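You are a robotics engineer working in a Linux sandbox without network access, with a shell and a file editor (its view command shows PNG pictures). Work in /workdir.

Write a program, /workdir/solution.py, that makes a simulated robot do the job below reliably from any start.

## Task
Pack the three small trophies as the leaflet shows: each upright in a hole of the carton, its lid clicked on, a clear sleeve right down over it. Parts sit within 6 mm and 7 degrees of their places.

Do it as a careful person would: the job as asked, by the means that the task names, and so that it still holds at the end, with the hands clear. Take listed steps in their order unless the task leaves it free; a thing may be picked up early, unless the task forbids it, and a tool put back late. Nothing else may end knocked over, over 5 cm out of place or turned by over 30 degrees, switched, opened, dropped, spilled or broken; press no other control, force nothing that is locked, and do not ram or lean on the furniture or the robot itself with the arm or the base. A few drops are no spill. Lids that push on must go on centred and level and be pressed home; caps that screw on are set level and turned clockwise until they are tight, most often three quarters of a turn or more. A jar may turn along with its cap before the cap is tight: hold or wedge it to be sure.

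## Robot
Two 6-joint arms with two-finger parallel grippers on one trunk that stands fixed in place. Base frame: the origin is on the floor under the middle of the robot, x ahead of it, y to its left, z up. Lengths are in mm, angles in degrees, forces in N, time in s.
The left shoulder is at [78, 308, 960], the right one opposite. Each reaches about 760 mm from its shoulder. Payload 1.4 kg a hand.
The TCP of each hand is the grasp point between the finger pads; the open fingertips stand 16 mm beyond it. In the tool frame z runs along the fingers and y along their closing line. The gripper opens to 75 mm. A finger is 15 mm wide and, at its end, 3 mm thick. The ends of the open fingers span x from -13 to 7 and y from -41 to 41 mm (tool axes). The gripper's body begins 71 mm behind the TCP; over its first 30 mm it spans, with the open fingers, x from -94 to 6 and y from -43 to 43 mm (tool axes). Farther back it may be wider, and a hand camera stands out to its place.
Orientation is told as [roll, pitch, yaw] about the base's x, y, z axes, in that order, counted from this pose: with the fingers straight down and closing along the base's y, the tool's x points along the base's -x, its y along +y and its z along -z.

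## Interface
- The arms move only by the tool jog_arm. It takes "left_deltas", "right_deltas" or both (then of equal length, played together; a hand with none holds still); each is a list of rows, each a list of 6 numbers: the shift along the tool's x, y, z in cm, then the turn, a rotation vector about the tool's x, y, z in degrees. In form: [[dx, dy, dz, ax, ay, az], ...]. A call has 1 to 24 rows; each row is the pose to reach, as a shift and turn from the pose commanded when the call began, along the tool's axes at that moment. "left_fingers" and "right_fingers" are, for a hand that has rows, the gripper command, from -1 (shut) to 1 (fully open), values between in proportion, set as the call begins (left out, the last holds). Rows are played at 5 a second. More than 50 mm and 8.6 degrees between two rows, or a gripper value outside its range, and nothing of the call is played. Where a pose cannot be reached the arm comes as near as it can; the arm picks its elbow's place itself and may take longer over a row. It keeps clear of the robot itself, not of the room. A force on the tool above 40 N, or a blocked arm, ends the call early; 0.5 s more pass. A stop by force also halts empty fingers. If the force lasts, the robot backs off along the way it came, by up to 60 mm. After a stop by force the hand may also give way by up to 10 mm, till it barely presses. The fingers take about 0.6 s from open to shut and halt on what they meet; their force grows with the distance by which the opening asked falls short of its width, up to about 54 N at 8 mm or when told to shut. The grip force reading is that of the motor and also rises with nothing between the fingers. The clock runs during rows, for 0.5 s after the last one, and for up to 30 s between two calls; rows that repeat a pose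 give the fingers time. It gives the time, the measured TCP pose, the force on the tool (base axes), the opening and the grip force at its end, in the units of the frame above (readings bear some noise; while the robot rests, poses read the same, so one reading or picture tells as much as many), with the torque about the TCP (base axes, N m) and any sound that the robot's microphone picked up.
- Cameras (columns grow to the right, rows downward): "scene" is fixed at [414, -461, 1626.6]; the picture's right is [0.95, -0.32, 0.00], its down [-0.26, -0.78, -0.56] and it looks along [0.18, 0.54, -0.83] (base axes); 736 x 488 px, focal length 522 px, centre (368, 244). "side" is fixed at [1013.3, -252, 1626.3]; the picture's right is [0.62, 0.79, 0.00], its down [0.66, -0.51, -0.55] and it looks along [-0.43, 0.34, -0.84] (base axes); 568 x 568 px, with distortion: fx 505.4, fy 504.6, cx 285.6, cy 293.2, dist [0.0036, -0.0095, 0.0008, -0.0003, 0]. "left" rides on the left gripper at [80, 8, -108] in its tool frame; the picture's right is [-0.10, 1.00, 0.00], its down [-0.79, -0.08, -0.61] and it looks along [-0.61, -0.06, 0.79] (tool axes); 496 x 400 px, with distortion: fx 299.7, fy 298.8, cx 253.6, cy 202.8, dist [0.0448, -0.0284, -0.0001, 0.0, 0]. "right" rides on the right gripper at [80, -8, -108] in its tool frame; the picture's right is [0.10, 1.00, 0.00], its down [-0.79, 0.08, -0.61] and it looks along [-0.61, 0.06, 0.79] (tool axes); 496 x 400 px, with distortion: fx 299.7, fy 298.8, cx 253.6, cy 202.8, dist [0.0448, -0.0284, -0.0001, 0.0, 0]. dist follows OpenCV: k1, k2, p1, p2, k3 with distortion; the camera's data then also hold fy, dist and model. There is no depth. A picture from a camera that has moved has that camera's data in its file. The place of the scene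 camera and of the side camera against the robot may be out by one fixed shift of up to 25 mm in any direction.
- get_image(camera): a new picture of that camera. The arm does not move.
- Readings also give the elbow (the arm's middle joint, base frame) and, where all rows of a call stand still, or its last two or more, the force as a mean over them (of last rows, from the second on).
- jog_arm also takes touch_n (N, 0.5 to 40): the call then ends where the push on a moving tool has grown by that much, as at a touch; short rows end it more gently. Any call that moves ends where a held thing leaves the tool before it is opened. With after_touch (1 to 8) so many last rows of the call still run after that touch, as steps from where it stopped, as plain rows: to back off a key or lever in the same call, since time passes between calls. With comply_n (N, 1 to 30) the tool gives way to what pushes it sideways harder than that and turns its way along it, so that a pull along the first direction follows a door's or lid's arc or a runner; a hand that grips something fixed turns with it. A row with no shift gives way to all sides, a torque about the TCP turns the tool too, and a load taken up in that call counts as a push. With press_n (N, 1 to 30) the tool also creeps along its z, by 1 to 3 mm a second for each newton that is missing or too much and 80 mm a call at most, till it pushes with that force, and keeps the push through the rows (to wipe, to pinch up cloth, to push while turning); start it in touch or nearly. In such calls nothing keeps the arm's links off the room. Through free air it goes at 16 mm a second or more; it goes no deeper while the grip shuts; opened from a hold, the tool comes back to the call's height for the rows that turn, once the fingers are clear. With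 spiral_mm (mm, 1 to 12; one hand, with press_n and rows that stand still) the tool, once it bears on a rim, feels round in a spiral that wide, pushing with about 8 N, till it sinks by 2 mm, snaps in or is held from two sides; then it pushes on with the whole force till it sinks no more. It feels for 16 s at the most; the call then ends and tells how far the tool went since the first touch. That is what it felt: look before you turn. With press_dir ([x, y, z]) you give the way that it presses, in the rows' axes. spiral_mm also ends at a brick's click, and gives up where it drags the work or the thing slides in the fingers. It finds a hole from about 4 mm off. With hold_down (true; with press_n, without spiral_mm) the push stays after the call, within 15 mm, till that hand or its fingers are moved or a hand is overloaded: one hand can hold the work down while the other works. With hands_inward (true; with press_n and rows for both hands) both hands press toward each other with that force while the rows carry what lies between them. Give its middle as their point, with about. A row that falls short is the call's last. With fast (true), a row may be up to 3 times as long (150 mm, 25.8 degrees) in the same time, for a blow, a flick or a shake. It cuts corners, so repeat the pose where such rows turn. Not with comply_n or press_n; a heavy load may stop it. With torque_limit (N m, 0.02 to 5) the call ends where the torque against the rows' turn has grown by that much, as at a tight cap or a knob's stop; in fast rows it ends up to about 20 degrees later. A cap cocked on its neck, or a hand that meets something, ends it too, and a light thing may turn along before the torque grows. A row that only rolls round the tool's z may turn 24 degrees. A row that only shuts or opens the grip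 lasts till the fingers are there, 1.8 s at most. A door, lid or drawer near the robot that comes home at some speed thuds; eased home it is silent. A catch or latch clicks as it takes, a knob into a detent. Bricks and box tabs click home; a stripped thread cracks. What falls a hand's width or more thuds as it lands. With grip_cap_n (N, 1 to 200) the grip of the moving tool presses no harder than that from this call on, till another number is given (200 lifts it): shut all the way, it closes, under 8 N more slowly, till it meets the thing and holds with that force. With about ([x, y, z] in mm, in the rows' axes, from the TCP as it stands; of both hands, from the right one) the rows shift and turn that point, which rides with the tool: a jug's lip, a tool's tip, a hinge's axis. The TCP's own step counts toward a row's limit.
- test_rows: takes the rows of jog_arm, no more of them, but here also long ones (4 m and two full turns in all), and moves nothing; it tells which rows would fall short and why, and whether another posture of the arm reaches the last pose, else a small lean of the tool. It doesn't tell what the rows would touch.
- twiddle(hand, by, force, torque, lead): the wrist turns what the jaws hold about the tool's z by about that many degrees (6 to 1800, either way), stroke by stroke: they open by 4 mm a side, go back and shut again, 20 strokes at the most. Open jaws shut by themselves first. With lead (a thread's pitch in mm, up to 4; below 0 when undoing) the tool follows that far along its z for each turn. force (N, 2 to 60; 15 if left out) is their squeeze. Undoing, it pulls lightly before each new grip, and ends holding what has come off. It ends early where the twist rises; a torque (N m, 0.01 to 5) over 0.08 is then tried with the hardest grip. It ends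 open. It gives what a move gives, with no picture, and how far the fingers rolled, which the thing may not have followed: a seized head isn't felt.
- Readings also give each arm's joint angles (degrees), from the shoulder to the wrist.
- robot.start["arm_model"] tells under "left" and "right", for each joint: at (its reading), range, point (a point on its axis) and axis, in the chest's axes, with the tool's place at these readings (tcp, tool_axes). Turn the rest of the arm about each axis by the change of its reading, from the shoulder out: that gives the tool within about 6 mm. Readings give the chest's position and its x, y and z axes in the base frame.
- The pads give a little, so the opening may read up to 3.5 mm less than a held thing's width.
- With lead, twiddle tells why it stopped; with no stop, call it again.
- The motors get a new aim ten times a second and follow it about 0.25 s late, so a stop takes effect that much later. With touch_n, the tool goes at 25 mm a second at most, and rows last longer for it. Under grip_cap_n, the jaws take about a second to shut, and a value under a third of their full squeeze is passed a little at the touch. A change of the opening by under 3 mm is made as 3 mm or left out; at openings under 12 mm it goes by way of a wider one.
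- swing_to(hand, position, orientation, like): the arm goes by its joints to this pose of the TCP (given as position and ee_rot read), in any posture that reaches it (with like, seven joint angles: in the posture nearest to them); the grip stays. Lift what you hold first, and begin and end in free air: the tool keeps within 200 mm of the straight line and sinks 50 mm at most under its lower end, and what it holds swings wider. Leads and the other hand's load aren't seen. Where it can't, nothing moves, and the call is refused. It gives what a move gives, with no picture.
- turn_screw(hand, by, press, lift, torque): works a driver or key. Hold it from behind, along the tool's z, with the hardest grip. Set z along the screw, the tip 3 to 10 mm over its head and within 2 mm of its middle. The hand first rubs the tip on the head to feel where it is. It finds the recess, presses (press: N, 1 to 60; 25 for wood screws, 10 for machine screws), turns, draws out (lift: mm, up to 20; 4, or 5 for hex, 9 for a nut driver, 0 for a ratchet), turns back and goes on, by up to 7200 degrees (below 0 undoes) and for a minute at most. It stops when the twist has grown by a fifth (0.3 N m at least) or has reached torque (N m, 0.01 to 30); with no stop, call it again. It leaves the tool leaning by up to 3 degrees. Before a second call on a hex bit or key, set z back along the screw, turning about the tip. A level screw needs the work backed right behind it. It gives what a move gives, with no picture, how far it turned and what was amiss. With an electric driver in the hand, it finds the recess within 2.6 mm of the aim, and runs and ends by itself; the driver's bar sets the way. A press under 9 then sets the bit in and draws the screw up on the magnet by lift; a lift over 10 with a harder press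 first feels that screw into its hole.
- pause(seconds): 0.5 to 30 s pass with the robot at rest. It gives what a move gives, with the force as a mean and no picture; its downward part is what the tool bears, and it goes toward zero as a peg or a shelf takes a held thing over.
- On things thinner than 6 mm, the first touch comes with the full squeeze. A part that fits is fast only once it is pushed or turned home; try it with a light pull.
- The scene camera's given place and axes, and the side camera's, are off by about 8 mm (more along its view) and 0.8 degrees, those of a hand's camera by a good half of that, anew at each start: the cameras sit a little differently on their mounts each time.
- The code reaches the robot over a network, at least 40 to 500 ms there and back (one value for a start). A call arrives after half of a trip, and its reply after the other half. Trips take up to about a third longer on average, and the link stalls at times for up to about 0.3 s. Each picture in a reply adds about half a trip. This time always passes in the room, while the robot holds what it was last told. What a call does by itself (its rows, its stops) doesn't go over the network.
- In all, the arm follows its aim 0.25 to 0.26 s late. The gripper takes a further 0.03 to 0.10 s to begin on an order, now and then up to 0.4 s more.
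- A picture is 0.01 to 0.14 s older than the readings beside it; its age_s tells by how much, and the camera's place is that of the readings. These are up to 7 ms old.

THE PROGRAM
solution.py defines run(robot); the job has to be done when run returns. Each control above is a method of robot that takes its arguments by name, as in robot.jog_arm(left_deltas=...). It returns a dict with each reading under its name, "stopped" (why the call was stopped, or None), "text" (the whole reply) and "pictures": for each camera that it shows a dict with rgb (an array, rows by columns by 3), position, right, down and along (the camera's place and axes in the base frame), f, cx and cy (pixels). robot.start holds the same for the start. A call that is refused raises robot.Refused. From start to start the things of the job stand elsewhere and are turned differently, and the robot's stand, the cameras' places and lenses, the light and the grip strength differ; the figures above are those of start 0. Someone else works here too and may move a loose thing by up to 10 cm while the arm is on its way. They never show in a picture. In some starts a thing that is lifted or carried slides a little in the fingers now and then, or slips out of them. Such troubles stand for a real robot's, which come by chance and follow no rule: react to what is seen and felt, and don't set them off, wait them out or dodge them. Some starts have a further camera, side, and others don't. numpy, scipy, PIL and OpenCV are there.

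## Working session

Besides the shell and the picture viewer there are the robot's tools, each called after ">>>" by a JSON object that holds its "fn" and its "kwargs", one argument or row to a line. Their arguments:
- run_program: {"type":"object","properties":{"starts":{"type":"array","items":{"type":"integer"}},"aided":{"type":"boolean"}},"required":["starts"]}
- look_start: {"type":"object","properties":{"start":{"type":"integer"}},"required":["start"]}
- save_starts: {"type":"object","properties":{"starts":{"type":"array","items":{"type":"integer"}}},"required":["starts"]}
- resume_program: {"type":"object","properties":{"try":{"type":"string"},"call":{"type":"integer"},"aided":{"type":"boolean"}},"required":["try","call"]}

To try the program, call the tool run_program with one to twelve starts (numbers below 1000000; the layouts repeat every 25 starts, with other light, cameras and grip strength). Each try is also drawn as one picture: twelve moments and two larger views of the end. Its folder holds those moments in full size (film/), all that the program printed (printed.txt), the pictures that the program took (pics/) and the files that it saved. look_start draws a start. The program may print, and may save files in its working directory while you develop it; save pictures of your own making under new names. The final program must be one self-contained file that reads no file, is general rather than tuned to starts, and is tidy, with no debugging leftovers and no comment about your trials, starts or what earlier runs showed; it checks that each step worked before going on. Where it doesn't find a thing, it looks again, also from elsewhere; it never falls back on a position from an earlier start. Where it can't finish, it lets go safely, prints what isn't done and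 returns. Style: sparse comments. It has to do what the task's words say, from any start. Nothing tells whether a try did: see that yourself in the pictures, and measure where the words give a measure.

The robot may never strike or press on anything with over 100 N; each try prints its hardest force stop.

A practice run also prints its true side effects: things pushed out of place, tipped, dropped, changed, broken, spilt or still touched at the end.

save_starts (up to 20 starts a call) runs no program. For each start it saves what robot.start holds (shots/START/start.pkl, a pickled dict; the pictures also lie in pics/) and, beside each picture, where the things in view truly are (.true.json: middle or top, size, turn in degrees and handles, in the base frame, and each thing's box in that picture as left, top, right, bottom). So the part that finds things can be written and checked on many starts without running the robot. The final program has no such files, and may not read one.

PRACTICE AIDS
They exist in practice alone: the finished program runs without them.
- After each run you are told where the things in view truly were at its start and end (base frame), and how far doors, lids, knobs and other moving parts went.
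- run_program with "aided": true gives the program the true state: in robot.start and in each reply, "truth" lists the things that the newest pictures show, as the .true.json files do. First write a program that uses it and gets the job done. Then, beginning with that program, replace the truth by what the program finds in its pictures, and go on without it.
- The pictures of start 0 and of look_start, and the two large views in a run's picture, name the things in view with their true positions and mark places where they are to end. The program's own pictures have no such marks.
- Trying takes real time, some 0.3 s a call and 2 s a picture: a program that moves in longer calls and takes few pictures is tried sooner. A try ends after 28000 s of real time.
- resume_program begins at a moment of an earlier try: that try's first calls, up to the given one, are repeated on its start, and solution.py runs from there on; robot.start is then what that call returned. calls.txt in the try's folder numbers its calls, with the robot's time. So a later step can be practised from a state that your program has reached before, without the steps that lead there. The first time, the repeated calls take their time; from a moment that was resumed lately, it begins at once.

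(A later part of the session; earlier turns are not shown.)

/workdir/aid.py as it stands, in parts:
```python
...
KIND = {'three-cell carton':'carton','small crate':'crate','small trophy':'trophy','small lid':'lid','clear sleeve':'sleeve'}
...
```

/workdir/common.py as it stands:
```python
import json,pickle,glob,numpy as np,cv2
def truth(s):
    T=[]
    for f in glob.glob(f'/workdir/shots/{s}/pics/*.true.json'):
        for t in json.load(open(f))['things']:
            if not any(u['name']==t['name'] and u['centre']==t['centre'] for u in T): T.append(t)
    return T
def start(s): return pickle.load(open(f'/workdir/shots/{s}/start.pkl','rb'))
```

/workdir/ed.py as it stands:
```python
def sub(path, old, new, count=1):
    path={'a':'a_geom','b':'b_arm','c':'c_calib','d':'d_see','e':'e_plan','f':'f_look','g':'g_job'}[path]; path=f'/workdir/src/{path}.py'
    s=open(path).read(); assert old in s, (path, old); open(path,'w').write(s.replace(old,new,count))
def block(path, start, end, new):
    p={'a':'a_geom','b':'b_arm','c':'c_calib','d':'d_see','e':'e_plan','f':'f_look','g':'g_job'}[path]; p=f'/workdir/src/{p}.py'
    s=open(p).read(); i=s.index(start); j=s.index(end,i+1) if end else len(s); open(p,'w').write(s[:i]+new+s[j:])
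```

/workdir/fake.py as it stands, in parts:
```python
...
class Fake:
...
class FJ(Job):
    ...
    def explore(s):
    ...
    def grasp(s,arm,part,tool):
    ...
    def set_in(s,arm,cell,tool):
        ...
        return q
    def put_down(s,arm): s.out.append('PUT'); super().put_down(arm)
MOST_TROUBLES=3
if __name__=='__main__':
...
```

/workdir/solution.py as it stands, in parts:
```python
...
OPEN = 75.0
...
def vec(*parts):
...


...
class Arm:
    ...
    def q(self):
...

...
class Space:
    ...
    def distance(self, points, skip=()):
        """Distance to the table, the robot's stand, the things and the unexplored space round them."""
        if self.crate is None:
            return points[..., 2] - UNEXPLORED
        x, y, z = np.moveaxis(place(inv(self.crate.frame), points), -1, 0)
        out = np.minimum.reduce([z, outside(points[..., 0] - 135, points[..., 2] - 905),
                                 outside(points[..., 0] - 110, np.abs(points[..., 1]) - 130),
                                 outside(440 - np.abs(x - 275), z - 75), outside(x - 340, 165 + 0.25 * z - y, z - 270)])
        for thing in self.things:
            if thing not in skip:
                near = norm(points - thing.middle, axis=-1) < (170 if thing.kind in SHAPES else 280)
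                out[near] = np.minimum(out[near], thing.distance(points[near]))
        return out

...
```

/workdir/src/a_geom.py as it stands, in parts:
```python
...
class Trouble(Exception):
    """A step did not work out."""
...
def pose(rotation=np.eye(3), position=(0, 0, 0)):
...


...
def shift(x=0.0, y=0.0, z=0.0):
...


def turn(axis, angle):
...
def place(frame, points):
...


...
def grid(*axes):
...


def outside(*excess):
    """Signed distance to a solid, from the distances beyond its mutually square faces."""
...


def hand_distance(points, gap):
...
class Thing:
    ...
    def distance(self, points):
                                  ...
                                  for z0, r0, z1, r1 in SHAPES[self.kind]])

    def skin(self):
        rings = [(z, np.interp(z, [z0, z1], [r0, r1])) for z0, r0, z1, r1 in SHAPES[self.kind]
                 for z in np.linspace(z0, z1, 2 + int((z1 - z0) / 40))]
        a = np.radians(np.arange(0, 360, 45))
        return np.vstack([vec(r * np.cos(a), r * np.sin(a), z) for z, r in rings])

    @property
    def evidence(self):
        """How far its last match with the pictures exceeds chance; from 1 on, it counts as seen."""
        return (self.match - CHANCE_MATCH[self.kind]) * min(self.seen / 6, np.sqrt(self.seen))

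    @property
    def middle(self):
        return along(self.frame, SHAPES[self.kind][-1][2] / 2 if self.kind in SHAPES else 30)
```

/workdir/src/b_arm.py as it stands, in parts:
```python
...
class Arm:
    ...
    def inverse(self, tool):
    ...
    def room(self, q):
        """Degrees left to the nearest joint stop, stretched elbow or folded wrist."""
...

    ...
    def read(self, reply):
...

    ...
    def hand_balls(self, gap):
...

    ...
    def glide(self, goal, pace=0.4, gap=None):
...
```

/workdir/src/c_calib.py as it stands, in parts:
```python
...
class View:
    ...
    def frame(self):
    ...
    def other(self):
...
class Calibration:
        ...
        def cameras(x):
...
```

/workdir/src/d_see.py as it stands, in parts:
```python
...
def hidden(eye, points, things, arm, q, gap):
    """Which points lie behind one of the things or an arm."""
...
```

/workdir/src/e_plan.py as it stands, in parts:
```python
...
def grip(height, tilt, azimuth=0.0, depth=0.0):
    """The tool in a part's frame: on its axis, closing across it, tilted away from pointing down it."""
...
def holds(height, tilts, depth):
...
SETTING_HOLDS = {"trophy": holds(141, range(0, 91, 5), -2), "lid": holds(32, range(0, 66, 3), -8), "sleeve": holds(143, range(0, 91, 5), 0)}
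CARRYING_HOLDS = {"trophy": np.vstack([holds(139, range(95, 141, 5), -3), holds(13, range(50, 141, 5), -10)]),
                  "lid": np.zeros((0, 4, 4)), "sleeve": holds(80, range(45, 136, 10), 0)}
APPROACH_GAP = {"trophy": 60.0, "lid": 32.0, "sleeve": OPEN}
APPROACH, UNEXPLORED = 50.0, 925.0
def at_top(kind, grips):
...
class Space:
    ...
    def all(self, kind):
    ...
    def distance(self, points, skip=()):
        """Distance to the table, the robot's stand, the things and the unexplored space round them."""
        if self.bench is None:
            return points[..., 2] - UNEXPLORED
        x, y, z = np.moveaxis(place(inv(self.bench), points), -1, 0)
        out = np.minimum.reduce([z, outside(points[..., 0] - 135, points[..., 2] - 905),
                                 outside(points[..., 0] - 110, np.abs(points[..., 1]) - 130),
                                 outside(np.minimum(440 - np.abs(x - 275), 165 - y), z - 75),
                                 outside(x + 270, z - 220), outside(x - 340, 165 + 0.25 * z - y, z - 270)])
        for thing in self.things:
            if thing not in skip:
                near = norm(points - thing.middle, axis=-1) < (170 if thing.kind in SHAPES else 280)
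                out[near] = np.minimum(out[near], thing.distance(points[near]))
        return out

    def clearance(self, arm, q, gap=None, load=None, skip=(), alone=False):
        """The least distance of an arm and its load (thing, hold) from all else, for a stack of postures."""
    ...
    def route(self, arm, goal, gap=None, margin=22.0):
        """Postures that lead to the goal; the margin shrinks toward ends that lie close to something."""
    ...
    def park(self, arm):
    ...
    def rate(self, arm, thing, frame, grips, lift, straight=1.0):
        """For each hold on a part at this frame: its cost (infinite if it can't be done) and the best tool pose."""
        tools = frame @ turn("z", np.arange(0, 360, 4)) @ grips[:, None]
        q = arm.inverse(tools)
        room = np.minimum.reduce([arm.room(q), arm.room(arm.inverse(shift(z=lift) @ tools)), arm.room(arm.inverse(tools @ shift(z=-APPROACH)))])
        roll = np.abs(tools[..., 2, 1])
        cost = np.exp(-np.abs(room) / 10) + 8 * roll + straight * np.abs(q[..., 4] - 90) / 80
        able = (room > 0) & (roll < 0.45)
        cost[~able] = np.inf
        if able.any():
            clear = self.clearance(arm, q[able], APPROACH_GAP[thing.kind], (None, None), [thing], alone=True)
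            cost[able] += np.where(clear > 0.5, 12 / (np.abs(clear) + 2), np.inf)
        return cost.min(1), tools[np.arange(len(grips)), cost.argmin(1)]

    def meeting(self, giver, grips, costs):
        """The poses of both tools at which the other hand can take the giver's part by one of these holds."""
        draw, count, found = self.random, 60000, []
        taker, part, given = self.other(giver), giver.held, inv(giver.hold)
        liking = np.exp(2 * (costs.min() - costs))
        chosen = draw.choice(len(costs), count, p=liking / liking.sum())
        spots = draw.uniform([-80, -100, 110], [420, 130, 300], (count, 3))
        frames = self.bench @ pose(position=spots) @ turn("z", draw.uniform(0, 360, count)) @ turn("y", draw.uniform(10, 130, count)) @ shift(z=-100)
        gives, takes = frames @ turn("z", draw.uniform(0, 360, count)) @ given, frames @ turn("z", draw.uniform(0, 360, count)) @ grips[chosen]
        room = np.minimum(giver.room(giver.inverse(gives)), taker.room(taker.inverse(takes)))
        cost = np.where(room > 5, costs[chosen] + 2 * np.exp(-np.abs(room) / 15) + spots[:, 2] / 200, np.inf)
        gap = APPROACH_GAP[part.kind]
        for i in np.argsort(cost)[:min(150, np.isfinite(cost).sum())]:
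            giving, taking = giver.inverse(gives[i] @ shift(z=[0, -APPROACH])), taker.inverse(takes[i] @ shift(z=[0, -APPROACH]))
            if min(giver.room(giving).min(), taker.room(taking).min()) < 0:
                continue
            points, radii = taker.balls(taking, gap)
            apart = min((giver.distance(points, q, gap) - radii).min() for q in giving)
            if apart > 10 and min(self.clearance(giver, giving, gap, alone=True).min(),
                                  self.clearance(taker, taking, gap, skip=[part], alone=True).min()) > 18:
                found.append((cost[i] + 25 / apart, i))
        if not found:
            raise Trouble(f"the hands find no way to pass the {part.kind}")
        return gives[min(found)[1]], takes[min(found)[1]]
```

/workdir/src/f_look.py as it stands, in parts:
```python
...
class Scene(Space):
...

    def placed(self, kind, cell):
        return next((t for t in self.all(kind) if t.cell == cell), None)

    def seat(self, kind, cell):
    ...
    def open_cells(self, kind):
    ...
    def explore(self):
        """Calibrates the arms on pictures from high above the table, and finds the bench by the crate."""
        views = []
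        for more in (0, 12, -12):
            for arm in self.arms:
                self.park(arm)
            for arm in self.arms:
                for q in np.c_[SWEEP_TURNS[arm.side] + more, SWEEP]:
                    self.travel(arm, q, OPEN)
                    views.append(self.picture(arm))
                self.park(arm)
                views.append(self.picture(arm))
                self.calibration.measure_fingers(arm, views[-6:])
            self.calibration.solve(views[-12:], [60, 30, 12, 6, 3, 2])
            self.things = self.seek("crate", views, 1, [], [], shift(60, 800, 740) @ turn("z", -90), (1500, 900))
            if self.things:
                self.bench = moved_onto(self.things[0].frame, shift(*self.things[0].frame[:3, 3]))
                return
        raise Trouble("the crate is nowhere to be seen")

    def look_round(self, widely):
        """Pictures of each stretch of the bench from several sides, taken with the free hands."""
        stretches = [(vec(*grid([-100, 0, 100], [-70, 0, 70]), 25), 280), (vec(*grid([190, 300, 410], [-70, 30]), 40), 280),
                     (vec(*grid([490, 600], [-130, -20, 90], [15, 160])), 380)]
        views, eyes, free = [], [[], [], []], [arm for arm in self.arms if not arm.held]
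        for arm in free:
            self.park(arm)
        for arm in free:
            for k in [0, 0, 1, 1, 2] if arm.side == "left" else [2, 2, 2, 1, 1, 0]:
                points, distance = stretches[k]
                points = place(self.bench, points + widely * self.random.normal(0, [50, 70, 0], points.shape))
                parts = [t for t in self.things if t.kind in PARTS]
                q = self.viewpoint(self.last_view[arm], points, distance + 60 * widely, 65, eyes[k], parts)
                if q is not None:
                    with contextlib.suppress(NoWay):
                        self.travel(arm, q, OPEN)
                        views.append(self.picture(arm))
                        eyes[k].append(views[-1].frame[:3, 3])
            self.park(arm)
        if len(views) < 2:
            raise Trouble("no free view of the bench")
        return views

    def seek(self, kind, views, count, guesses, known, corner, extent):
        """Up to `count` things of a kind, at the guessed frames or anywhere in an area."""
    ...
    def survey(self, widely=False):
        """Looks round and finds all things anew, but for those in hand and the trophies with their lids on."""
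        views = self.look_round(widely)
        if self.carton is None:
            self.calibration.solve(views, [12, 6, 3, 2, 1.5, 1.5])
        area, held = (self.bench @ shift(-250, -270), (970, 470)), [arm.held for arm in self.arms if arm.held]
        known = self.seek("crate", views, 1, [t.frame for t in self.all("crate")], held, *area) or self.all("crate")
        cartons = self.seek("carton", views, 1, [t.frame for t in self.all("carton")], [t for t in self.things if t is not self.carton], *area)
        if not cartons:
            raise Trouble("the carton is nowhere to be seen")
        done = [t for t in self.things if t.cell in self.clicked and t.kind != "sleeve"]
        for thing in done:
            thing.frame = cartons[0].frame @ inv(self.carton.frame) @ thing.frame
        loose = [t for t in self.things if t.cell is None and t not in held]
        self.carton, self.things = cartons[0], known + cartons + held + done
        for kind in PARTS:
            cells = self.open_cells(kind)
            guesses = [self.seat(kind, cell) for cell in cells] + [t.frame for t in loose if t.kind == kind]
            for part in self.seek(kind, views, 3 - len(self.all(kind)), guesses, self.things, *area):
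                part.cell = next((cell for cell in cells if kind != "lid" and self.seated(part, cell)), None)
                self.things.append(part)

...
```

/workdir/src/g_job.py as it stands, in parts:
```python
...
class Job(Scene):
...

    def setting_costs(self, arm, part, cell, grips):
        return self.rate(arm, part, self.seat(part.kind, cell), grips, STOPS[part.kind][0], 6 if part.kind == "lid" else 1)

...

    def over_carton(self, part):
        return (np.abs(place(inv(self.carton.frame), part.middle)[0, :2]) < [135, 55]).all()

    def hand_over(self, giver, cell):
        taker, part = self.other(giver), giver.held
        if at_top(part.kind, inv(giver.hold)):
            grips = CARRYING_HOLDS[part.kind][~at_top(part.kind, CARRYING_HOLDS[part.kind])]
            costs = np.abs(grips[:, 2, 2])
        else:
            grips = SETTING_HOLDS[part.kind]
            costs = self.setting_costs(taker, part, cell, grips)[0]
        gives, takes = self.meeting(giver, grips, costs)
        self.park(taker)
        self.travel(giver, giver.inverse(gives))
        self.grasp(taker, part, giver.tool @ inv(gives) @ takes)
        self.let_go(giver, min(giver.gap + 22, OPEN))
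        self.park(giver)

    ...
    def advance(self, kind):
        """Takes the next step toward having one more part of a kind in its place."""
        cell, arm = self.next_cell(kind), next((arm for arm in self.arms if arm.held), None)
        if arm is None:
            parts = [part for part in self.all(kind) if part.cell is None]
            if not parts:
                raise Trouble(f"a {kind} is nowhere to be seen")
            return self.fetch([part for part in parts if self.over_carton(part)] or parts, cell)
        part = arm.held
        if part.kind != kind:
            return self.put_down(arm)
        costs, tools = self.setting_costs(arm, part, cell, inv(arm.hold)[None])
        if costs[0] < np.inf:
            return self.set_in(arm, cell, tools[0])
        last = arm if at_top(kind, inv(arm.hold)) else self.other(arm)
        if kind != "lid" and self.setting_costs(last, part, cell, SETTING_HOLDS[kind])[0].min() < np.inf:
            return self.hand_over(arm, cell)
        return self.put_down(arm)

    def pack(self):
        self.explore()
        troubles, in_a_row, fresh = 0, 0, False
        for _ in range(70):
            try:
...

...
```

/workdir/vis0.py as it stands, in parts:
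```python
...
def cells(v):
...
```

```bash
cd /workdir && python3 - <<'EOF'
from ed import *
block('e','        order = np.argsort(cost)[:300]','    def rate(','''        order, busy, found = np.argsort(cost)[:3000], [other.q] if busy is None else busy, []
        for batch in np.array_split(order, 1 + len(order) // 200):
            batch = batch[self.clearance(arm, q[batch], OPEN) > 25]
            for posture in busy:
                balls, radii = arm.balls(q[batch], OPEN)
                batch = batch[(other.distance(balls, posture, OPEN) - radii).min(-1) > 30]
            for i in batch[:40]:
                blocked = hidden(cameras[i, :3, 3], points, [t for t in self.things if t not in skip], other, busy[0], other.gap)
                found.append((cost[i] + 8 * blocked.mean(), i))
            if len(found) >= 40:
                break
        return q[min(found)[1]] if found else None

''')
EOF
sed -i 's/^MOST_TROUBLES=3/MOST_TROUBLES=1; Arm.FRICTION_LAG=np.zeros(6)/' fake.py
export OMP_NUM_THREADS=1 OPENBLAS_NUM_THREADS=1; python3 fake.py "range(0,50,2)" > /tmp/o1 & python3 fake.py "range(1,50,2)" > /tmp/o2; wait; cat /tmp/o1 /tmp/o2 | sort -n
```

```text
0  tL^-50>1 tL_85 tR^80>2 tL_85 tR^65>0 lL^51>0 lR^54>1 lR^54>2 sR^65>1 sR^70>2 sR^85>0(c3) 374s 11
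1  tL^-65>0 NOVIEW(w728) tL^85>1 tL^95 tR_110 tL^40>2 lL^45>0 lL^42>2 lL^42>1 sL^50>1 sL^50>0 sL^65>2(c3) 394s 12
2  tL^85>1 tL^90>2 tL^-95 tR_-90 tL^15>0 lL^39>2 lL^42>1 lL^51>0 sR^85>2 sL^55>1 sL^70>0 406s 13
3  tL^-55>1 tL_85 tR^35>0 tL^105 tR_100 tL^40>2 lR^21>1 lL^45>0 lR^30>2 sR^40>1 sR^50>0 sR^40>2 385s 12
4  tL^-50>1 tL_85 tR^35>0 tL^120 !the hands find no way to pass the trophy. tR_100 tL^50>2 lR^36>0 lR^39>1 lL^54>2 sR^50>1 sR^50>0 sR^45>2 393s 12
5  tL^-60>1 tL_85 tR^40>2 tL_85 tR^50>0 lL^51>1 lR^54>0 !no lid can be reached. !no lid can be reached. FAIL too much went wrong 248s 8
6  41s 0
7  tL^-55>1 tL_85 tR^55>2 tL_85 tR^25>0 lR^33>1 lR^24>0 lR^18>2 sR^40>2 sR^40>1 sR^45>0 358s 13
8  tL_90 tR^35>0 tL^-55 tR_-95 tL^45>1 tL^125 tR_-135 tL^90>2 lR^48>1 lR^39>2 !no lid can be reached. !no lid can be reached. FAIL too much went wrong 309s 10
9  tL^-55>0 tL^90>1 tL^85>2 lR^51>1 lR^42>0 lR^21>2 sR^50>0 sR^50>1 sR^45>2 340s 10
10  tL^-55>0 tL^85>2 tL_85 tR^40>1 lR^30>0 lR^18>2 !no lid can be reached. !no lid can be reached. FAIL too much went wrong 226s 7
11  41s 0
12  tL^-55>0 tL_85 tR^25>1 tL^95 tR_100 tL^25>2 lR^21>1 lL^42>2 lR^24>0 sR^45>0 sR^40>1 sR^30>2 391s 16
13  tL^-55>0 tL^90>2 tL_85 tR^25>1 lL^42 !no free way for the left arm. lR^24>1 lR^21>0 lR^33>2 sR^40>0 sR^40>1(w340) sR^35>2 349s 14
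14  tL_100 tR^30 tL_-90 tR^65>1 tL^-55>0 tL^125 tR_-130 tL^75>2 lR^51>0 lR^51>2 lR^42>1 sR^55>1 sR^75>0(c3) sR^55>2 439s 13
15  tL^-55>1 tL_90 tR^35>2 tL^120 tR_-95 tL^40>0 lR^36>2 lR^54>1 !no lid can be reached. !no lid can be reached. FAIL too much went wrong 275s 8
16  tL^-55>1 tL_85 tR^25 tL_-100 tR^30>0 tL_85 tR^25>2 lL^45>1 lR^39>0 lL^51>2 sR^55>0 sR^50>1 sR^50>2 407s 16
17  tL^-55>0 tL_85 tR^45>1 tL_85 tR^-0>2 lR^27>0 lR^18>2 !no lid can be reached. !no lid can be reached. FAIL too much went wrong 245s 9
18  tL^-50>0 tL_85 tR^65>1 tL^120 tR_85 tL^70>2 lR^18>2 lR^24>1 lR^57>0 sR^55>0 sR^45>1 sR^45>2 386s 12
19  tL^-55>1 tL^90>0 tL_85 tR^35>2 lL^54>2 lR^42>0 !no lid can be reached. !no lid can be reached. FAIL too much went wrong 225s 7
20  tL^-55>1 tL_85 tR^35>0 tL^125 !the hands find no way to pass the trophy. tR_-120 tL^70>2 lR^33>2 lR^39>1 lR^51>0 sR^50>0 sR^45>1 sR^45>2 400s 12
21  tL^-55>1 tL_85 tR^55>0 tL_90 tR^65>2 lL^54>1 lR^51>2 lR^57>0 sR^65>1 sR^60>2 sR^80>0(c3) 375s 9
22  tL^-55>1(w350) tL_95 tR^70>0 tL_95 tR^60>2 lR^51>2 lR^51>1 !no lid can be reached. !no lid can be reached. FAIL too much went wrong 244s 6
23  tL^-55>1 tL_85 tR^45>0 tL^90>2 lL^42>0 lR^54>2 lR^36>1 sR^45>1 sR^50>0 sR^50>2 353s 11
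24  tL^-55>1 tL_85 tR^35>0 tL_85 tR^50>2 lL^39>1 lR^36>2 lL^42 !no free way for the left arm. lL^45 !no free way for the left arm. FAIL too much went wrong 241s 13
25  tL^-55>1 tL^90>2 tL_85 tR^25>0 lR^42>2 lR^24>1 lL^51>0 sR^40>1 sR^40>2 sR^45>0 351s 11
26  tL^-55>1 tL_85 tR^25>0 tL_85 tR^40>2 lL^39>0 lR^21>1 lR^18>2 sR^35>1 sR^45>2 sR^40>0 373s 13
27  tL^-55>1 tL_85 tR^35>0 tL^120 tR_90 tL^40>2 lL^51>1 lR^27>2 lR^39>0 sR^45>1 sR^50>0 sR^45>2 388s 12
28  tL^-55>1 tL_85 tR^35>0 tL^120 tR_85 tL^55>2 lR^36>0 lL^54>1 lR^24>2 sR^40>1 sR^50>0 sR^50>2 389s 12
29  tL^-55>1 tL_85 tR^35>0 tL^110 tR_90 tL^50>2 lR^33>2 lL^57>0 lR^54>1 sR^45>1 sR^50>0 sR^45>2 393s 13
30  tL^-55>1 tL_85 tR^65>2 tL_85 tR^60>0 lR^54>2 lL^54>1 !no lid can be reached. !no lid can be reached. FAIL too much went wrong 237s 6
31  tL^-60>1 tL_100 tR^45>2 tL^125 !the hands find no way to pass the trophy. !the hands find no way to pass the trophy. FAIL too much went wrong 134s 4
32  tL^-55>1 tL_85 tR^30>2 tL^120 tR_-105 tL^30>0 lR^54>2 lR^51>0 lR^42>1 sR^55>1 sR^50>2 sR^55>0(c3) 400s 13
33  tL^-55>1 tL_85 tR^45>2 tL^85>0 lR^21>1 lR^27>0 !no lid can be reached. !no lid can be reached. FAIL too much went wrong 231s 8
34  tL^85>1 tL_-75 tR^80>2 tL^90 tR_85 tL^5>0 lL^39>2 lL^42>0 lL^42>1 sL^45>1 sL^55>0 sL^55>2(c4) 420s 13
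35  tL_95 tR^75>1 tL^-55 tR_-90 tL^60>0 tL^125 !the hands find no way to pass the trophy. tR_-115 tL^75>2 lR^24>2 lR^54>0 !no lid can be reached. FAIL too much went wrong 303s 11
36  41s 0
37  tL^-55>1 tL_85 tR^25>0 tL^120 tR_95 tL^35>2 lR^18>2 lR^33>0 lR^21>1 sR^45>0 sR^40>1 sR^40>2 395s 13
38  tL^-55>0 tL^90>2 tL_85 tR^15>1 lR^15>1 lR^9>2 lR^33>0 sR^45>0 sR^45>1 sR^35>2 355s 12
39  tL^-55>1 tL_85 tR^25>0 tL^100 tR_95 tL^45>2 lR^36>0 lR^24>1 lR^24>2 sR^40>1 sR^45>0 sR^45>2 383s 12
40  tL^-55>1 tL_85 tR^30>2 tL_85 tR^30>0 lL^45>1 lR^30>0 !no lid can be reached. !no lid can be reached. FAIL too much went wrong 245s 10
41  40s 0
42  tL_95 tR^50>0 tL^-60 tR_-95 tL^50>1 tL^120 tR_125 tL^85>2 lR^33>2 lR^54>1 !no lid can be reached. !no lid can be reached. FAIL too much went wrong 300s 10
43  tL_90 tR^55>0 tL^120 tR_-95 tL^65>1 tL^-70 tR_-90 tL^65>2 lR^54>0 lR^24>2 lR^36>1 sR^55>0 sR^55>1 sR^45>2 433s 14
44  tL^-55>1 tL^90>2 tL^90>0 lL^51>1 lR^54>0 !no lid can be reached. !no lid can be reached. FAIL too much went wrong 214s 6
45  tL^-55>1 tL_85 tR^35>0 tL^120 tR_-95 tL^55>2 lR^18>2 lR^45>0 lR^54>1 sR^45>0 sR^45>1 sR^45>2 402s 11
46  tL^-60>2 tL_85 tR^65>0 tL_85 tR^30>1 lL^54>1 lR^18>0 lR^15>2 sR^30>2 sR^35>1 sR^35>0 363s 15
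47  tL^-55>1 tL_85 tR^30>2 tL^85>0 lR^24>1 lR^48>0 lR^33>2 sR^40>1 sR^45>2 sR^40>0 347s 12
48  tL^-55>1 tL^90>2 tL_85 tR^45>0 lL^54>0 lR^48>2 lR^54>1 sR^55>1 sR^50>2 sR^55>0(c4) 358s 10
49  tL^-55>1 tL_85 tR^45>0 tL_85 tR^50>2 lL^42>2 lR^33>1 lL^39>0 sR^50>0 sR^50>1 sR^45>2 369s 15Traceback (most recent call last):
  File "/workdir/fake.py", line 51, in <module>
    try: J.pack()
         ~~~~~~^^
  File "/workdir/src/g_job.py", line 193, in pack
    self.explore()
    ~~~~~~~~~~~~^^
  File "/workdir/fake.py", line 31, in explore
    s.rb=s.robot; s.d=np.zeros(3); sync(s); s.bench=s.crate.frame; s.out=[str([len(s.all(k)) for k in PARTS]).replace('[3, 3, 3]','')]
                                   ~~~~^^^
  File "<string>", line 17, in sync
IndexError: list index out of range
Traceback (most recent call last):
  File "/workdir/fake.py", line 51, in <module>
    try: J.pack()
         ~~~~~~^^
  File "/workdir/src/g_job.py", line 193, in pack
    self.explore()
    ~~~~~~~~~~~~^^
  File "/workdir/fake.py", line 31, in explore
    s.rb=s.robot; s.d=np.zeros(3); sync(s); s.bench=s.crate.frame; s.out=[str([len(s.all(k)) for k in PARTS]).replace('[3, 3, 3]','')]
                                   ~~~~^^^
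  File "<string>", line 17, in sync
IndexError: list index out of range
Traceback (most recent call last):
  File "/workdir/fake.py", line 51, in <module>
    try: J.pack()
         ~~~~~~^^
  File "/workdir/src/g_job.py", line 193, in pack
    self.explore()
    ~~~~~~~~~~~~^^
  File "/workdir/fake.py", line 31, in explore
    s.rb=s.robot; s.d=np.zeros(3); sync(s); s.bench=s.crate.frame; s.out=[str([len(s.all(k)) for k in PARTS]).replace('[3, 3, 3]','')]
                                   ~~~~^^^
  File "<string>", line 17, in sync
IndexError: list index out of range
Traceback (most recent call last):
  File "/workdir/fake.py", line 51, in <module>
    try: J.pack()
         ~~~~~~^^
  File "/workdir/src/g_job.py", line 193, in pack
    self.explore()
    ~~~~~~~~~~~~^^
  File "/workdir/fake.py", line 31, in explore
    s.rb=s.robot; s.d=np.zeros(3); sync(s); s.bench=s.crate.frame; s.out=[str([len(s.all(k)) for k in PARTS]).replace('[3, 3, 3]','')]
                                   ~~~~^^^
  File "<string>", line 17, in sync
IndexError: list index out of range
```

```bash
cd /workdir && cat > t4.py <<'EOF'
__name__='x'; exec(open('fake.py').read())
for n in (5,8,10,15,17,19,22,30,33,35,40,42,44):
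    rb=Fake(n); J=rb.job=FJ(rb); J.random=np.random.default_rng(n); J.explore(); L,R=J.arms
    lid=max(J.all('lid'),key=lambda t:t.frame[0,3]); J.things=[t for t in J.things if t.kind!='lid' or t is lid]
    s=f'{n} lid {lid.frame[:3,3].round()} {place(inv(J.bench),lid.frame[:3,3])[0].round()} r {[round(norm((lid.frame-a.base)[:2,3])) for a in J.arms]} sl {[t.frame[:2,3].round().tolist() for t in J.all("sleeve")]}'; print(s)
    for a in J.arms:
      o=[]
      for tilt in (-60,-45,-30,15,30,40,50,55,60,70):
        T=lid.frame@grip(32,tilt,np.arange(0,360,3),-8); q=a.inverse(T); ok=(a.room(q)>0)&(a.room(a.inverse(T@shift(z=-50)))>0)
        if ok.any():
            c=J.clearance(a,q[ok],32,(None,None),[lid],True); c2=J.clearance(a,q[ok],32,(None,None),J.things,True); o.append(f'{tilt}:{ok.sum()},{c.max():.0f},{c2.max():.0f}')
      print('    ',a.side,*o)
EOF
python3 t4.py
```

```text
5 lid [ 712. -168.  751.] [474. 162.   4.] r [795, 648] sl [[532.0, -282.0], [633.0, -270.0], [735.0, -257.0]]
     left
     right 40:14,-9,-9 50:30,-10,-10 55:32,-10,-10 60:36,-10,-10 70:38,-21,-21
8 lid [ 730. -241.  753.] [468. 194.   4.] r [872, 657] sl [[538.0, -333.0], [640.0, -333.0], [742.0, -333.0]]
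     left
     right 40:2,-42,-42 50:26,-40,-40 55:30,-40,-40 60:33,-40,-40 70:37,-39,-39
10 lid [ 579. -248.  737.] [507. 170.   4.] r [754, 524] sl [[365.0, -309.0], [474.0, -323.0], [574.0, -341.0]]
     left
     right -60:11,-26,-26 -45:15,-26,-25 -30:17,-25,-25 15:56,-18,-18 30:56,-17,-17 40:55,-17,-17 50:54,-18,-18 55:53,-18,-18 60:52,-18,-18 70:50,-21,-21
15 lid [ 730. -224.  751.] [491. 162.   4.] r [850, 657] sl [[532.0, -303.0], [634.0, -309.0], [736.0, -316.0]]
     left
     right 50:26,-9,-9 55:30,-9,-9 60:33,-9,-9 70:37,-21,-21
17 lid [ 519. -197.  735.] [484. 191.   4.] r [693, 473] sl [[323.0, -279.0], [425.0, -284.0], [527.0, -289.0]]
     left 50:5,-43,-43 55:17,-41,-41 60:23,-38,-38 70:29,-37,-37
     right -60:16,-42,-42 -45:23,-42,-42 -30:28,-44,-43 15:75,-36,-36 30:68,-38,-38 40:63,-38,-38 50:59,-39,-39 55:57,-39,-39 60:55,-38,-38 70:50,-37,-37
19 lid [ 662. -233.  752.] [506. 181.   4.] r [802, 600] sl [[465.0, -316.0], [567.0, -320.0], [669.0, -325.0]]
     left
     right -60:3,-37,-37 -45:3,-37,-37 -30:3,-37,-37 30:22,-28,-28 40:36,-28,-28 50:41,-28,-28 55:42,-28,-28 60:43,-28,-28 70:44,-28,-28
22 lid [ 772. -161.  749.] [470. 145.   4.] r [847, 732] sl [[586.0, -266.0], [688.0, -259.0], [790.0, -252.0]]
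     left
     right 70:16,-21,-21
30 lid [ 712. -168.  748.] [474. 162.   4.] r [810, 656] sl [[532.0, -282.0], [633.0, -270.0], [735.0, -257.0]]
     left
     right 40:6,-11,-11 50:26,-10,-10 55:30,-10,-10 60:34,-10,-10 70:38,-21,-21
33 lid [ 580. -192.  746.] [468. 194.   4.] r [721, 524] sl [[388.0, -283.0], [490.0, -284.0], [592.0, -284.0]]
     left 60:9,-42,-42 70:20,-39,-39
     right -60:12,-46,-46 -45:17,-43,-43 -30:19,-45,-45 15:55,-39,-39 30:56,-41,-41 40:55,-41,-41 50:53,-40,-40 55:53,-40,-40 60:52,-40,-40 70:50,-39,-39
35 lid [ 723. -313.  751.] [506. 170.   4.] r [889, 657] sl [[509.0, -374.0], [618.0, -388.0], [718.0, -406.0]]
     left
     right 50:26,-18,-18 55:30,-18,-18 60:33,-17,-17 70:37,-21,-21
40 lid [ 579. -177.  738.] [491. 162.   4.] r [703, 541] sl [[381.0, -256.0], [483.0, -263.0], [584.0, -270.0]]
     left 55:12,-17,-15 60:19,-13,-13 70:27,-21,-21
     right -60:9,-18,-17 -45:12,-17,-17 -30:15,-17,-17 15:36,-13,-13 30:51,-8,-8 40:52,-9,-9 50:51,-9,-9 55:50,-9,-9 60:50,-9,-9 70:48,-21,-21
42 lid [ 708. -317.  751.] [484. 192.   4.] r [893, 654] sl [[512.0, -400.0], [614.0, -405.0], [715.0, -410.0]]
     left
     right 40:8,-39,-39 50:27,-40,-40 55:31,-39,-39 60:34,-38,-38 70:38,-38,-38
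44 lid [ 662. -233.  753.] [506. 181.   4.] r [794, 607] sl [[465.0, -316.0], [567.0, -320.0], [669.0, -325.0]]
     left
     right -60:2,-37,-37 -45:2,-37,-37 30:17,-28,-28 40:33,-28,-28 50:39,-28,-28 55:41,-28,-28 60:43,-28,-28 70:43,-28,-28
```

```bash
cd /workdir && cat > t4.py <<'EOF'
from common import *
np.set_printoptions(suppress=True,precision=0,linewidth=200)
R=[];far=[]
for n in range(100):
    T=truth(n); g=lambda k:[t for t in T if t['name']==k]
    s=start(n); sh=[np.array(s['arm_model'][a]['point'][0][:2]) for a in ('left','right')]
    if g('small lid'): far.append((round(max(min(np.linalg.norm(np.array(t['centre'][:2])-b) for b in sh) for t in g('small lid'))),n))
    if not(g('small crate') and g('sleeve tray') and g('three-cell carton')): continue
    c,t,k=g('small crate')[0],g('sleeve tray')[0],g('three-cell carton')[0]; o=np.array(c['centre'][:2]); d=np.array(t['centre'][:2])-o; a=np.arctan2(d[1],d[0]); M=np.array([[np.cos(a),np.sin(a)],[-np.sin(a),np.cos(a)]])
    oth=g('two-handled cup')+g('slotted block')+g('knobbed lid'); w=lambda y:(y-np.degrees(a)+90)%180-90
    if n<50 and not any(r[0]%25==n%25 for r in R): R.append([n,np.linalg.norm(d),w(c['yaw']),w(t['yaw']),w(k['yaw']),*M@(k['centre'][:2]-o),w(oth[0]['yaw']) if oth else np.nan,*(M@(g('two-handled cup')[0]['centre'][:2]-o) if g('two-handled cup') else (np.nan,)*2)])
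print('n dist crateyaw trayyaw cartonyaw cx cy otheryaw cupxy'); print(np.array(R)); print(sorted(far)[::-1][:16])
EOF
python3 t4.py
```

```text
n dist crateyaw trayyaw cartonyaw cx cy otheryaw cupxy
[[   0.  549.   -5.   -0.   -3.  302.  -47.   -2. -219.   42.]
 [   2.  556.   -6.   -2.   -6.  308.  -21.   nan   nan   nan]
 [   3.  546.    3.    2.   -4.  298.   -6.   -0. -231.   11.]
 [   4.  552.   -3.   -2.  -10.  304.  -53.   -2. -222.   12.]
 [   5.  547.   -9.    1.    1.  307.  -35.   -1. -227.   18.]
 [   7.  546.   -1.   -6.   -1.  294.  -77.   -5. -229.   35.]
 [   8.  541.  -12.   -6.   -6.  296.  -66.   -6. -228.   20.]
 [   9.  559.   -5.    1.  -25.  309.   -7.    0. -227.  -20.]
 [  10.  558.   -8.  -12.  -29.  292.  -51.   -8. -218.   74.]
 [  12.  544.    2.    4.    0.  302.  -44.    4. -227.  -35.]
 [  13.  551.   -6.   -2.   -6.  309.  -59.   -3. -219.   46.]
 [  14.  543.   -5.   -7.   -5.  294.  -35.   -4. -233.   30.]
 [  15.  543.   -7.  -10.   -5.  291.  -42.   -5. -234.   39.]
 [  16.  547.   -3.   -2.  -14.  292.  -85.   -3. -236.   16.]
 [  17.  557.  -11.   -4.   -2.  304.  -54.   nan   nan   nan]
 [  18.  559.   -6.   -6.  -21.  300.  -35.   -4. -222.   21.]
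 [  19.  560.   -9.  -12.  -10.  295.  -23.   -9. -213.   78.]
 [  20.  562.    0.   -8.  -13.  309.  -50.   -4. -218.   35.]
 [  21.  542.    2.   -4.   -3.  296.  -53.   -3. -231.   12.]
 [  23.  553.   -5.   -7.   -7.  294.  -59.   -6. -216.   75.]
 [  24.  551.   -5.    1.   -5.  298.  -66.   -1. -220.   26.]
 [  31.  544.    1.    0.   -3.  297.  -85.   -3. -231.    2.]]
[(725, 97), (725, 22), (698, 81), (698, 31), (698, 6), (695, 88), (695, 63), (690, 96), (690, 21), (686, 64), (674, 65), (674, 15), (673, 83), (673, 8), (672, 87), (672, 62)]
```

```bash
cd /workdir && python3 - <<'EOF'
from ed import *
sub('e','outside(np.minimum(440 - np.abs(x - 275), 165 - y), z - 75)','outside(440 - np.abs(x - 275), z - 75)')
sub('e','cost = np.exp(-np.abs(room) / 10) + 8 * roll','cost = np.exp(-np.abs(room) / 15) + 3 * np.exp(-np.abs(room) / 5) + 8 * roll')
block('e','    def meeting(',None,'''    def meeting(self, giver, grips, costs):
        """The poses of both tools at which the other hand can take the giver's part by one of these holds."""
        draw, count, found = self.random, 100000, []
        taker, part, gap = self.other(giver), giver.held, APPROACH_GAP[giver.held.kind]
        pairings = (giver.hold @ turn("z", np.arange(0, 360, 6)) @ grips[:, None]).reshape(-1, 4, 4)
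        balls = taker.hand_balls(gap)
        apart = np.min([(hand_distance(place(shift(z=a) @ pairings @ shift(z=-b), balls[:, :3]), gap) - balls[:, 3]).min(1)
                        for a, b in ((0, 0), (APPROACH, 0), (0, APPROACH))], 0)
        costs = np.where(apart > 10, np.repeat(costs, 60) + 25 / np.abs(apart), np.inf)
        if costs.min() == np.inf:
            return None
        liking = np.exp(costs.min() - costs)
        chosen = draw.choice(len(costs), count, p=liking / liking.sum())
        spots = draw.uniform([-80, -100, 100], [420, 130, 300], (count, 3))
        gives = (self.bench @ pose(position=spots) @ turn("z", draw.uniform(0, 360, count)) @ turn("y", draw.uniform(0, 170, count))
                 @ shift(z=-80) @ turn("z", draw.uniform(0, 360, count)) @ inv(giver.hold))
        takes = gives @ pairings[chosen]
        room = np.minimum(giver.room(giver.inverse(gives)), taker.room(taker.inverse(takes)))
        cost = np.where(room > 5, costs[chosen] + 2 * np.exp(-np.abs(room) / 15) + spots[:, 2] / 200, np.inf)
        for i in np.argsort(cost)[:min(400, np.isfinite(cost).sum())]:
            giving, taking = giver.inverse(gives[i] @ shift(z=[0, -APPROACH])), taker.inverse(takes[i] @ shift(z=[0, -APPROACH]))
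            points, radii = taker.balls(taking, gap)
            if (min(giver.room(giving).min(), taker.room(taking).min()) > 3
                    and all((giver.distance(points, q, gap) - radii * 1.3).min() > 8 for q in giving)
                    and self.clearance(giver, giving, gap, alone=True).min() > 20
                    and self.clearance(taker, taking, gap, skip=[part], alone=True).min() > 20):
                return gives[i], takes[i]
        return None
''')
sub('e','draw, count, found = self.random, 100000, []','draw, count = self.random, 100000')
sub('f','(970, 470)','(970, 540)')
sub('f','''                return
        raise Trouble("the crate''','''                self.things += self.seek("lid", views, 3, [], self.things, *self.area)
                return
        raise Trouble("the crate''')
sub('f','''        area, held = (self.bench @ shift(-250, -270), (970, 540)), [''','''        area, held = self.area, [''')
sub('f','''    def placed(''','''    @property
    def area(self):
        return self.bench @ shift(-190, -270), (910, 540)

    def placed(''')
sub('f','''        stretches = [(vec(*grid([-100''','''        spots = place(inv(self.bench), np.array([thing.middle for thing in self.things]))
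        tray = spots[spots[:, 0] > 430, 1]
        tray = (tray.min() + tray.max()) / 2 if len(tray) else 30
        stretches = [(vec(*grid([-100''')
sub('f','[-130, -20, 90]','tray + np.array([-120, 0, 120])')
block('g','    def setting_costs(','    def over_carton(','''    def rate_seat(self, arm, part, cell, grips):
        return self.rate(arm, part, self.seat(part.kind, cell), grips, STOPS[part.kind][0], 6 if part.kind == "lid" else 1)

    def rank_cells(self, kind):
        """A handicap for each open cell, least for the one that would be hardest to get at once the others are filled."""
        ghosts = {cell: Thing(kind, self.seat(kind, cell)) for cell in self.open_cells(kind)}
        self.things += ghosts.values()
        hemmed = {cell: min(8, *(self.rate_seat(arm, ghost, cell, SETTING_HOLDS[kind])[0].min() for arm in self.arms)) for cell, ghost in ghosts.items()}
        del self.things[-len(ghosts):]
        return {cell: max(hemmed.values()) - cost for cell, cost in hemmed.items()}

    def setting_costs(self, arm, part, cells):
        return np.min([self.rate_seat(arm, part, cell, SETTING_HOLDS[part.kind])[0] + handicap for cell, handicap in cells.items()], 0)

    def fetch(self, parts, cells):
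        """Picks up the part that takes the least trouble to get to one of the cells."""
        kind, options = parts[0].kind, []
        grips, direct = np.vstack([SETTING_HOLDS[kind], CARRYING_HOLDS[kind]]), slice(len(SETTING_HOLDS[kind]))
        sets = {arm: self.setting_costs(arm, parts[0], cells) for arm in self.arms}
        for arm, part in itertools.product(self.arms, parts):
            # A part held by its top has to change hands twice, one held low once; the last resort is to put it down on the way.
            onward = np.where(at_top(kind, grips), sets[arm].min() + 7, sets[self.other(arm)].min() + 3.5)
            onward = np.minimum(onward + 99 * (kind == "lid"), 20)
            onward[direct] = np.minimum(onward[direct], sets[arm])
            lift = STOPS[kind][0] if self.over_carton(part) else LIFT[kind]
            costs, tools = self.rate(arm, part, part.frame, grips, lift)
            costs += onward + self.random.uniform(0, 0.2, len(grips))
            options.append((costs.min(), arm, part, tools[costs.argmin()], lift))
        cost, arm, part, tool, lift = min(options, key=lambda option: option[0])
        if cost == np.inf:
            raise Trouble(f"no {kind} can be reached")
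        self.park(self.other(arm))
        self.grasp(arm, part, tool)
        arm.glide(shift(z=lift) @ arm.tool)

''')
block('g','    def hand_over(','        self.park(taker)','''    def hand_over(self, giver, cells):
        taker, part = self.other(giver), giver.held
        if at_top(part.kind, inv(giver.hold)):
            grips = CARRYING_HOLDS[part.kind][~at_top(part.kind, CARRYING_HOLDS[part.kind])]
            costs = 2 * np.abs(grips[:, 2, 2] - 0.3) + self.setting_costs(giver, part, cells).min()
        else:
            grips, costs = SETTING_HOLDS[part.kind], self.setting_costs(taker, part, cells)
        meeting = self.meeting(giver, grips, costs) if len(grips) else None
        if meeting is None:
            return self.put_down(giver)
        gives, takes = meeting
''')
block('g','        cell, arm = self.next_cell','    def pack(','''        cells, arm = self.rank_cells(kind), next((arm for arm in self.arms if arm.held), None)
        if arm is None:
            parts = [part for part in self.all(kind) if part.cell is None]
            if not parts:
                raise Trouble(f"a {kind} is nowhere to be seen")
            return self.fetch([part for part in parts if self.over_carton(part)] or parts, cells)
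        if arm.held.kind != kind:
            return self.put_down(arm)
        rated = {cell: self.rate_seat(arm, arm.held, cell, inv(arm.hold)[None]) for cell in cells}
        cell = min(cells, key=lambda cell: rated[cell][0][0] + cells[cell])
        costs, tools = rated[cell]
        return self.set_in(arm, cell, tools[0]) if costs[0] < np.inf else self.hand_over(arm, cells)

''')
EOF
python3 - <<'EOF'
s=open('/workdir/fake.py').read()
s=s.replace("    rb=Fake(n); J=rb.job","    if len({t['name'] for t in common.truth(n)}&set(KIND))<5: continue\n    rb=Fake(n); J=rb.job")
s=s.replace("    def put_down(","""    def route(s,arm,goal,gap=None,margin=22.):
        try: return super().route(arm,goal,gap,margin)
        except NoWay:
            if margin<10: s.out.append(f'[{arm.q.round()}->{goal.round()} {s.clearance(arm,np.array([arm.q,goal]),gap)} {s.clearance(arm,np.array([arm.q,goal]),gap,alone=True)}]')
            raise
    def put_down(""")
open('/workdir/fake.py','w').write(s)
EOF
cat > fk.sh <<'EOF'
#!/bin/bash
cd /workdir; export OMP_NUM_THREADS=1 OPENBLAS_NUM_THREADS=1; python3 fake.py "range($1,$2,2)" > /tmp/o1 & python3 fake.py "range($1+1,$2,2)" > /tmp/o2; wait; cat /tmp/o1 /tmp/o2 | sort -n > /tmp/fk.txt; grep -E '!|PUT|NOVIEW|FAIL|s[LR]_' /tmp/fk.txt | sed 's/  */ /g'; echo total $(wc -l < /tmp/fk.txt) doubles $(grep -o 'tR_' /tmp/fk.txt | wc -l)
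EOF
chmod +x fk.sh; ./fk.sh 0 50
```

```text
1 tL^-60>0 NOVIEW(w728) tL^85>2 tL^95 tR_-105 tL^25>1 lL^36>2 lL^42>1 lL^39>0 sR^80>2 sL^50>1 sL^60>0 398s 12
5 tL^-55>0 NOVIEW(w581) tL_90 tR^55>2 tL_90 tR^55>1 lL^54>0 lR^54>1 lR^54>2 sR^60>1 sR^60>2 sR^75>0(c3) 365s 9
9 tL^-55>0 tL^85>2 tL^90>1 lR^39>1 lR^24>2 lL^42 [[ 23. 19. 127. -5. 54. 76.]->[ 54. 50. 79. 14. 71. -21.] [26.13 6.79] [26.13 6.79]] !no free way for the left arm. lL^45>0 sR^55>0 sR^40>1 sR^45>2 341s 12
12 tL^-55>0 tL_85 tR^20>2 tL^120 tR_-105 tL^15>1 lR^24>2 lL^45 [[ 34. -1. 104. 36. 77. -7.]->[56. 46. 90. 1. 97. 8.] [67.63 -8.53] [67.63 -8.53]] !no free way for the left arm. lL^42>1 lL^33>0 sR^50>0 sR^40>1 sR^40>2 401s 18
13 tL^-55>1 tL_85 tR^25>2 tL_85 tR^45>0 lR^39>1 lR^24>2 lL^33 [[ 25. -2. 127. 9. 62. 29.]->[ 56. 46. 79. 23. 82. -10.] [25.72 -1.72] [25.72 -1.72]] !no free way for the left arm. lL^33 [[-12. -15. 95. 60. 90. -0.]->[ 56. 46. 79. 23. 82. -10.] [100.39 -1.72] [100.39 -1.72]] !no free way for the left arm. FAIL too much went wrong 235s 11
22 tL^-55>0 NOVIEW(w609) tL_95 tR^40>2 tL_95 tR^70>1 lR^54>2 lR^54>1 !no lid can be reached. !no lid can be reached. FAIL too much went wrong 242s 6
24 tL^-55>0 tL_85 tR^55>1 tL_85 tR^45>2 lL^51>2 lL^39>1 lL^42 [[ 39. -3. 122. 23. 90. 1.]->[ 53. 37. 103. -0. 79. -11.] [24.35 1.39] [24.35 1.39]] !no free way for the left arm. lL^45 [[-12. -15. 95. 60. 90. 0.]->[ 53. 36. 107. -7. 79. -10.] [108.47 -2.11] [108.47 -2.11]] !no free way for the left arm. FAIL too much went wrong 238s 11
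29 tL^-50>0 tL_85 tR^35>2 tL^120 tR_-115 tL^40>1 lR^39>2 lR^39>1 lL^54 [[ 20. 24. 85. 27. 48. -48.]->[55. 58. 72. -4. 93. 3.] [86.52 1.27] [86.52 1.27]] !no free way for the left arm. lL^54 [[-12. -15. 95. 60. 90. 0.]->[55. 58. 72. -4. 93. 3.] [103.69 1.27] [103.69 1.27]] !no free way for the left arm. FAIL too much went wrong 272s 12
total 46 doubles 24
```

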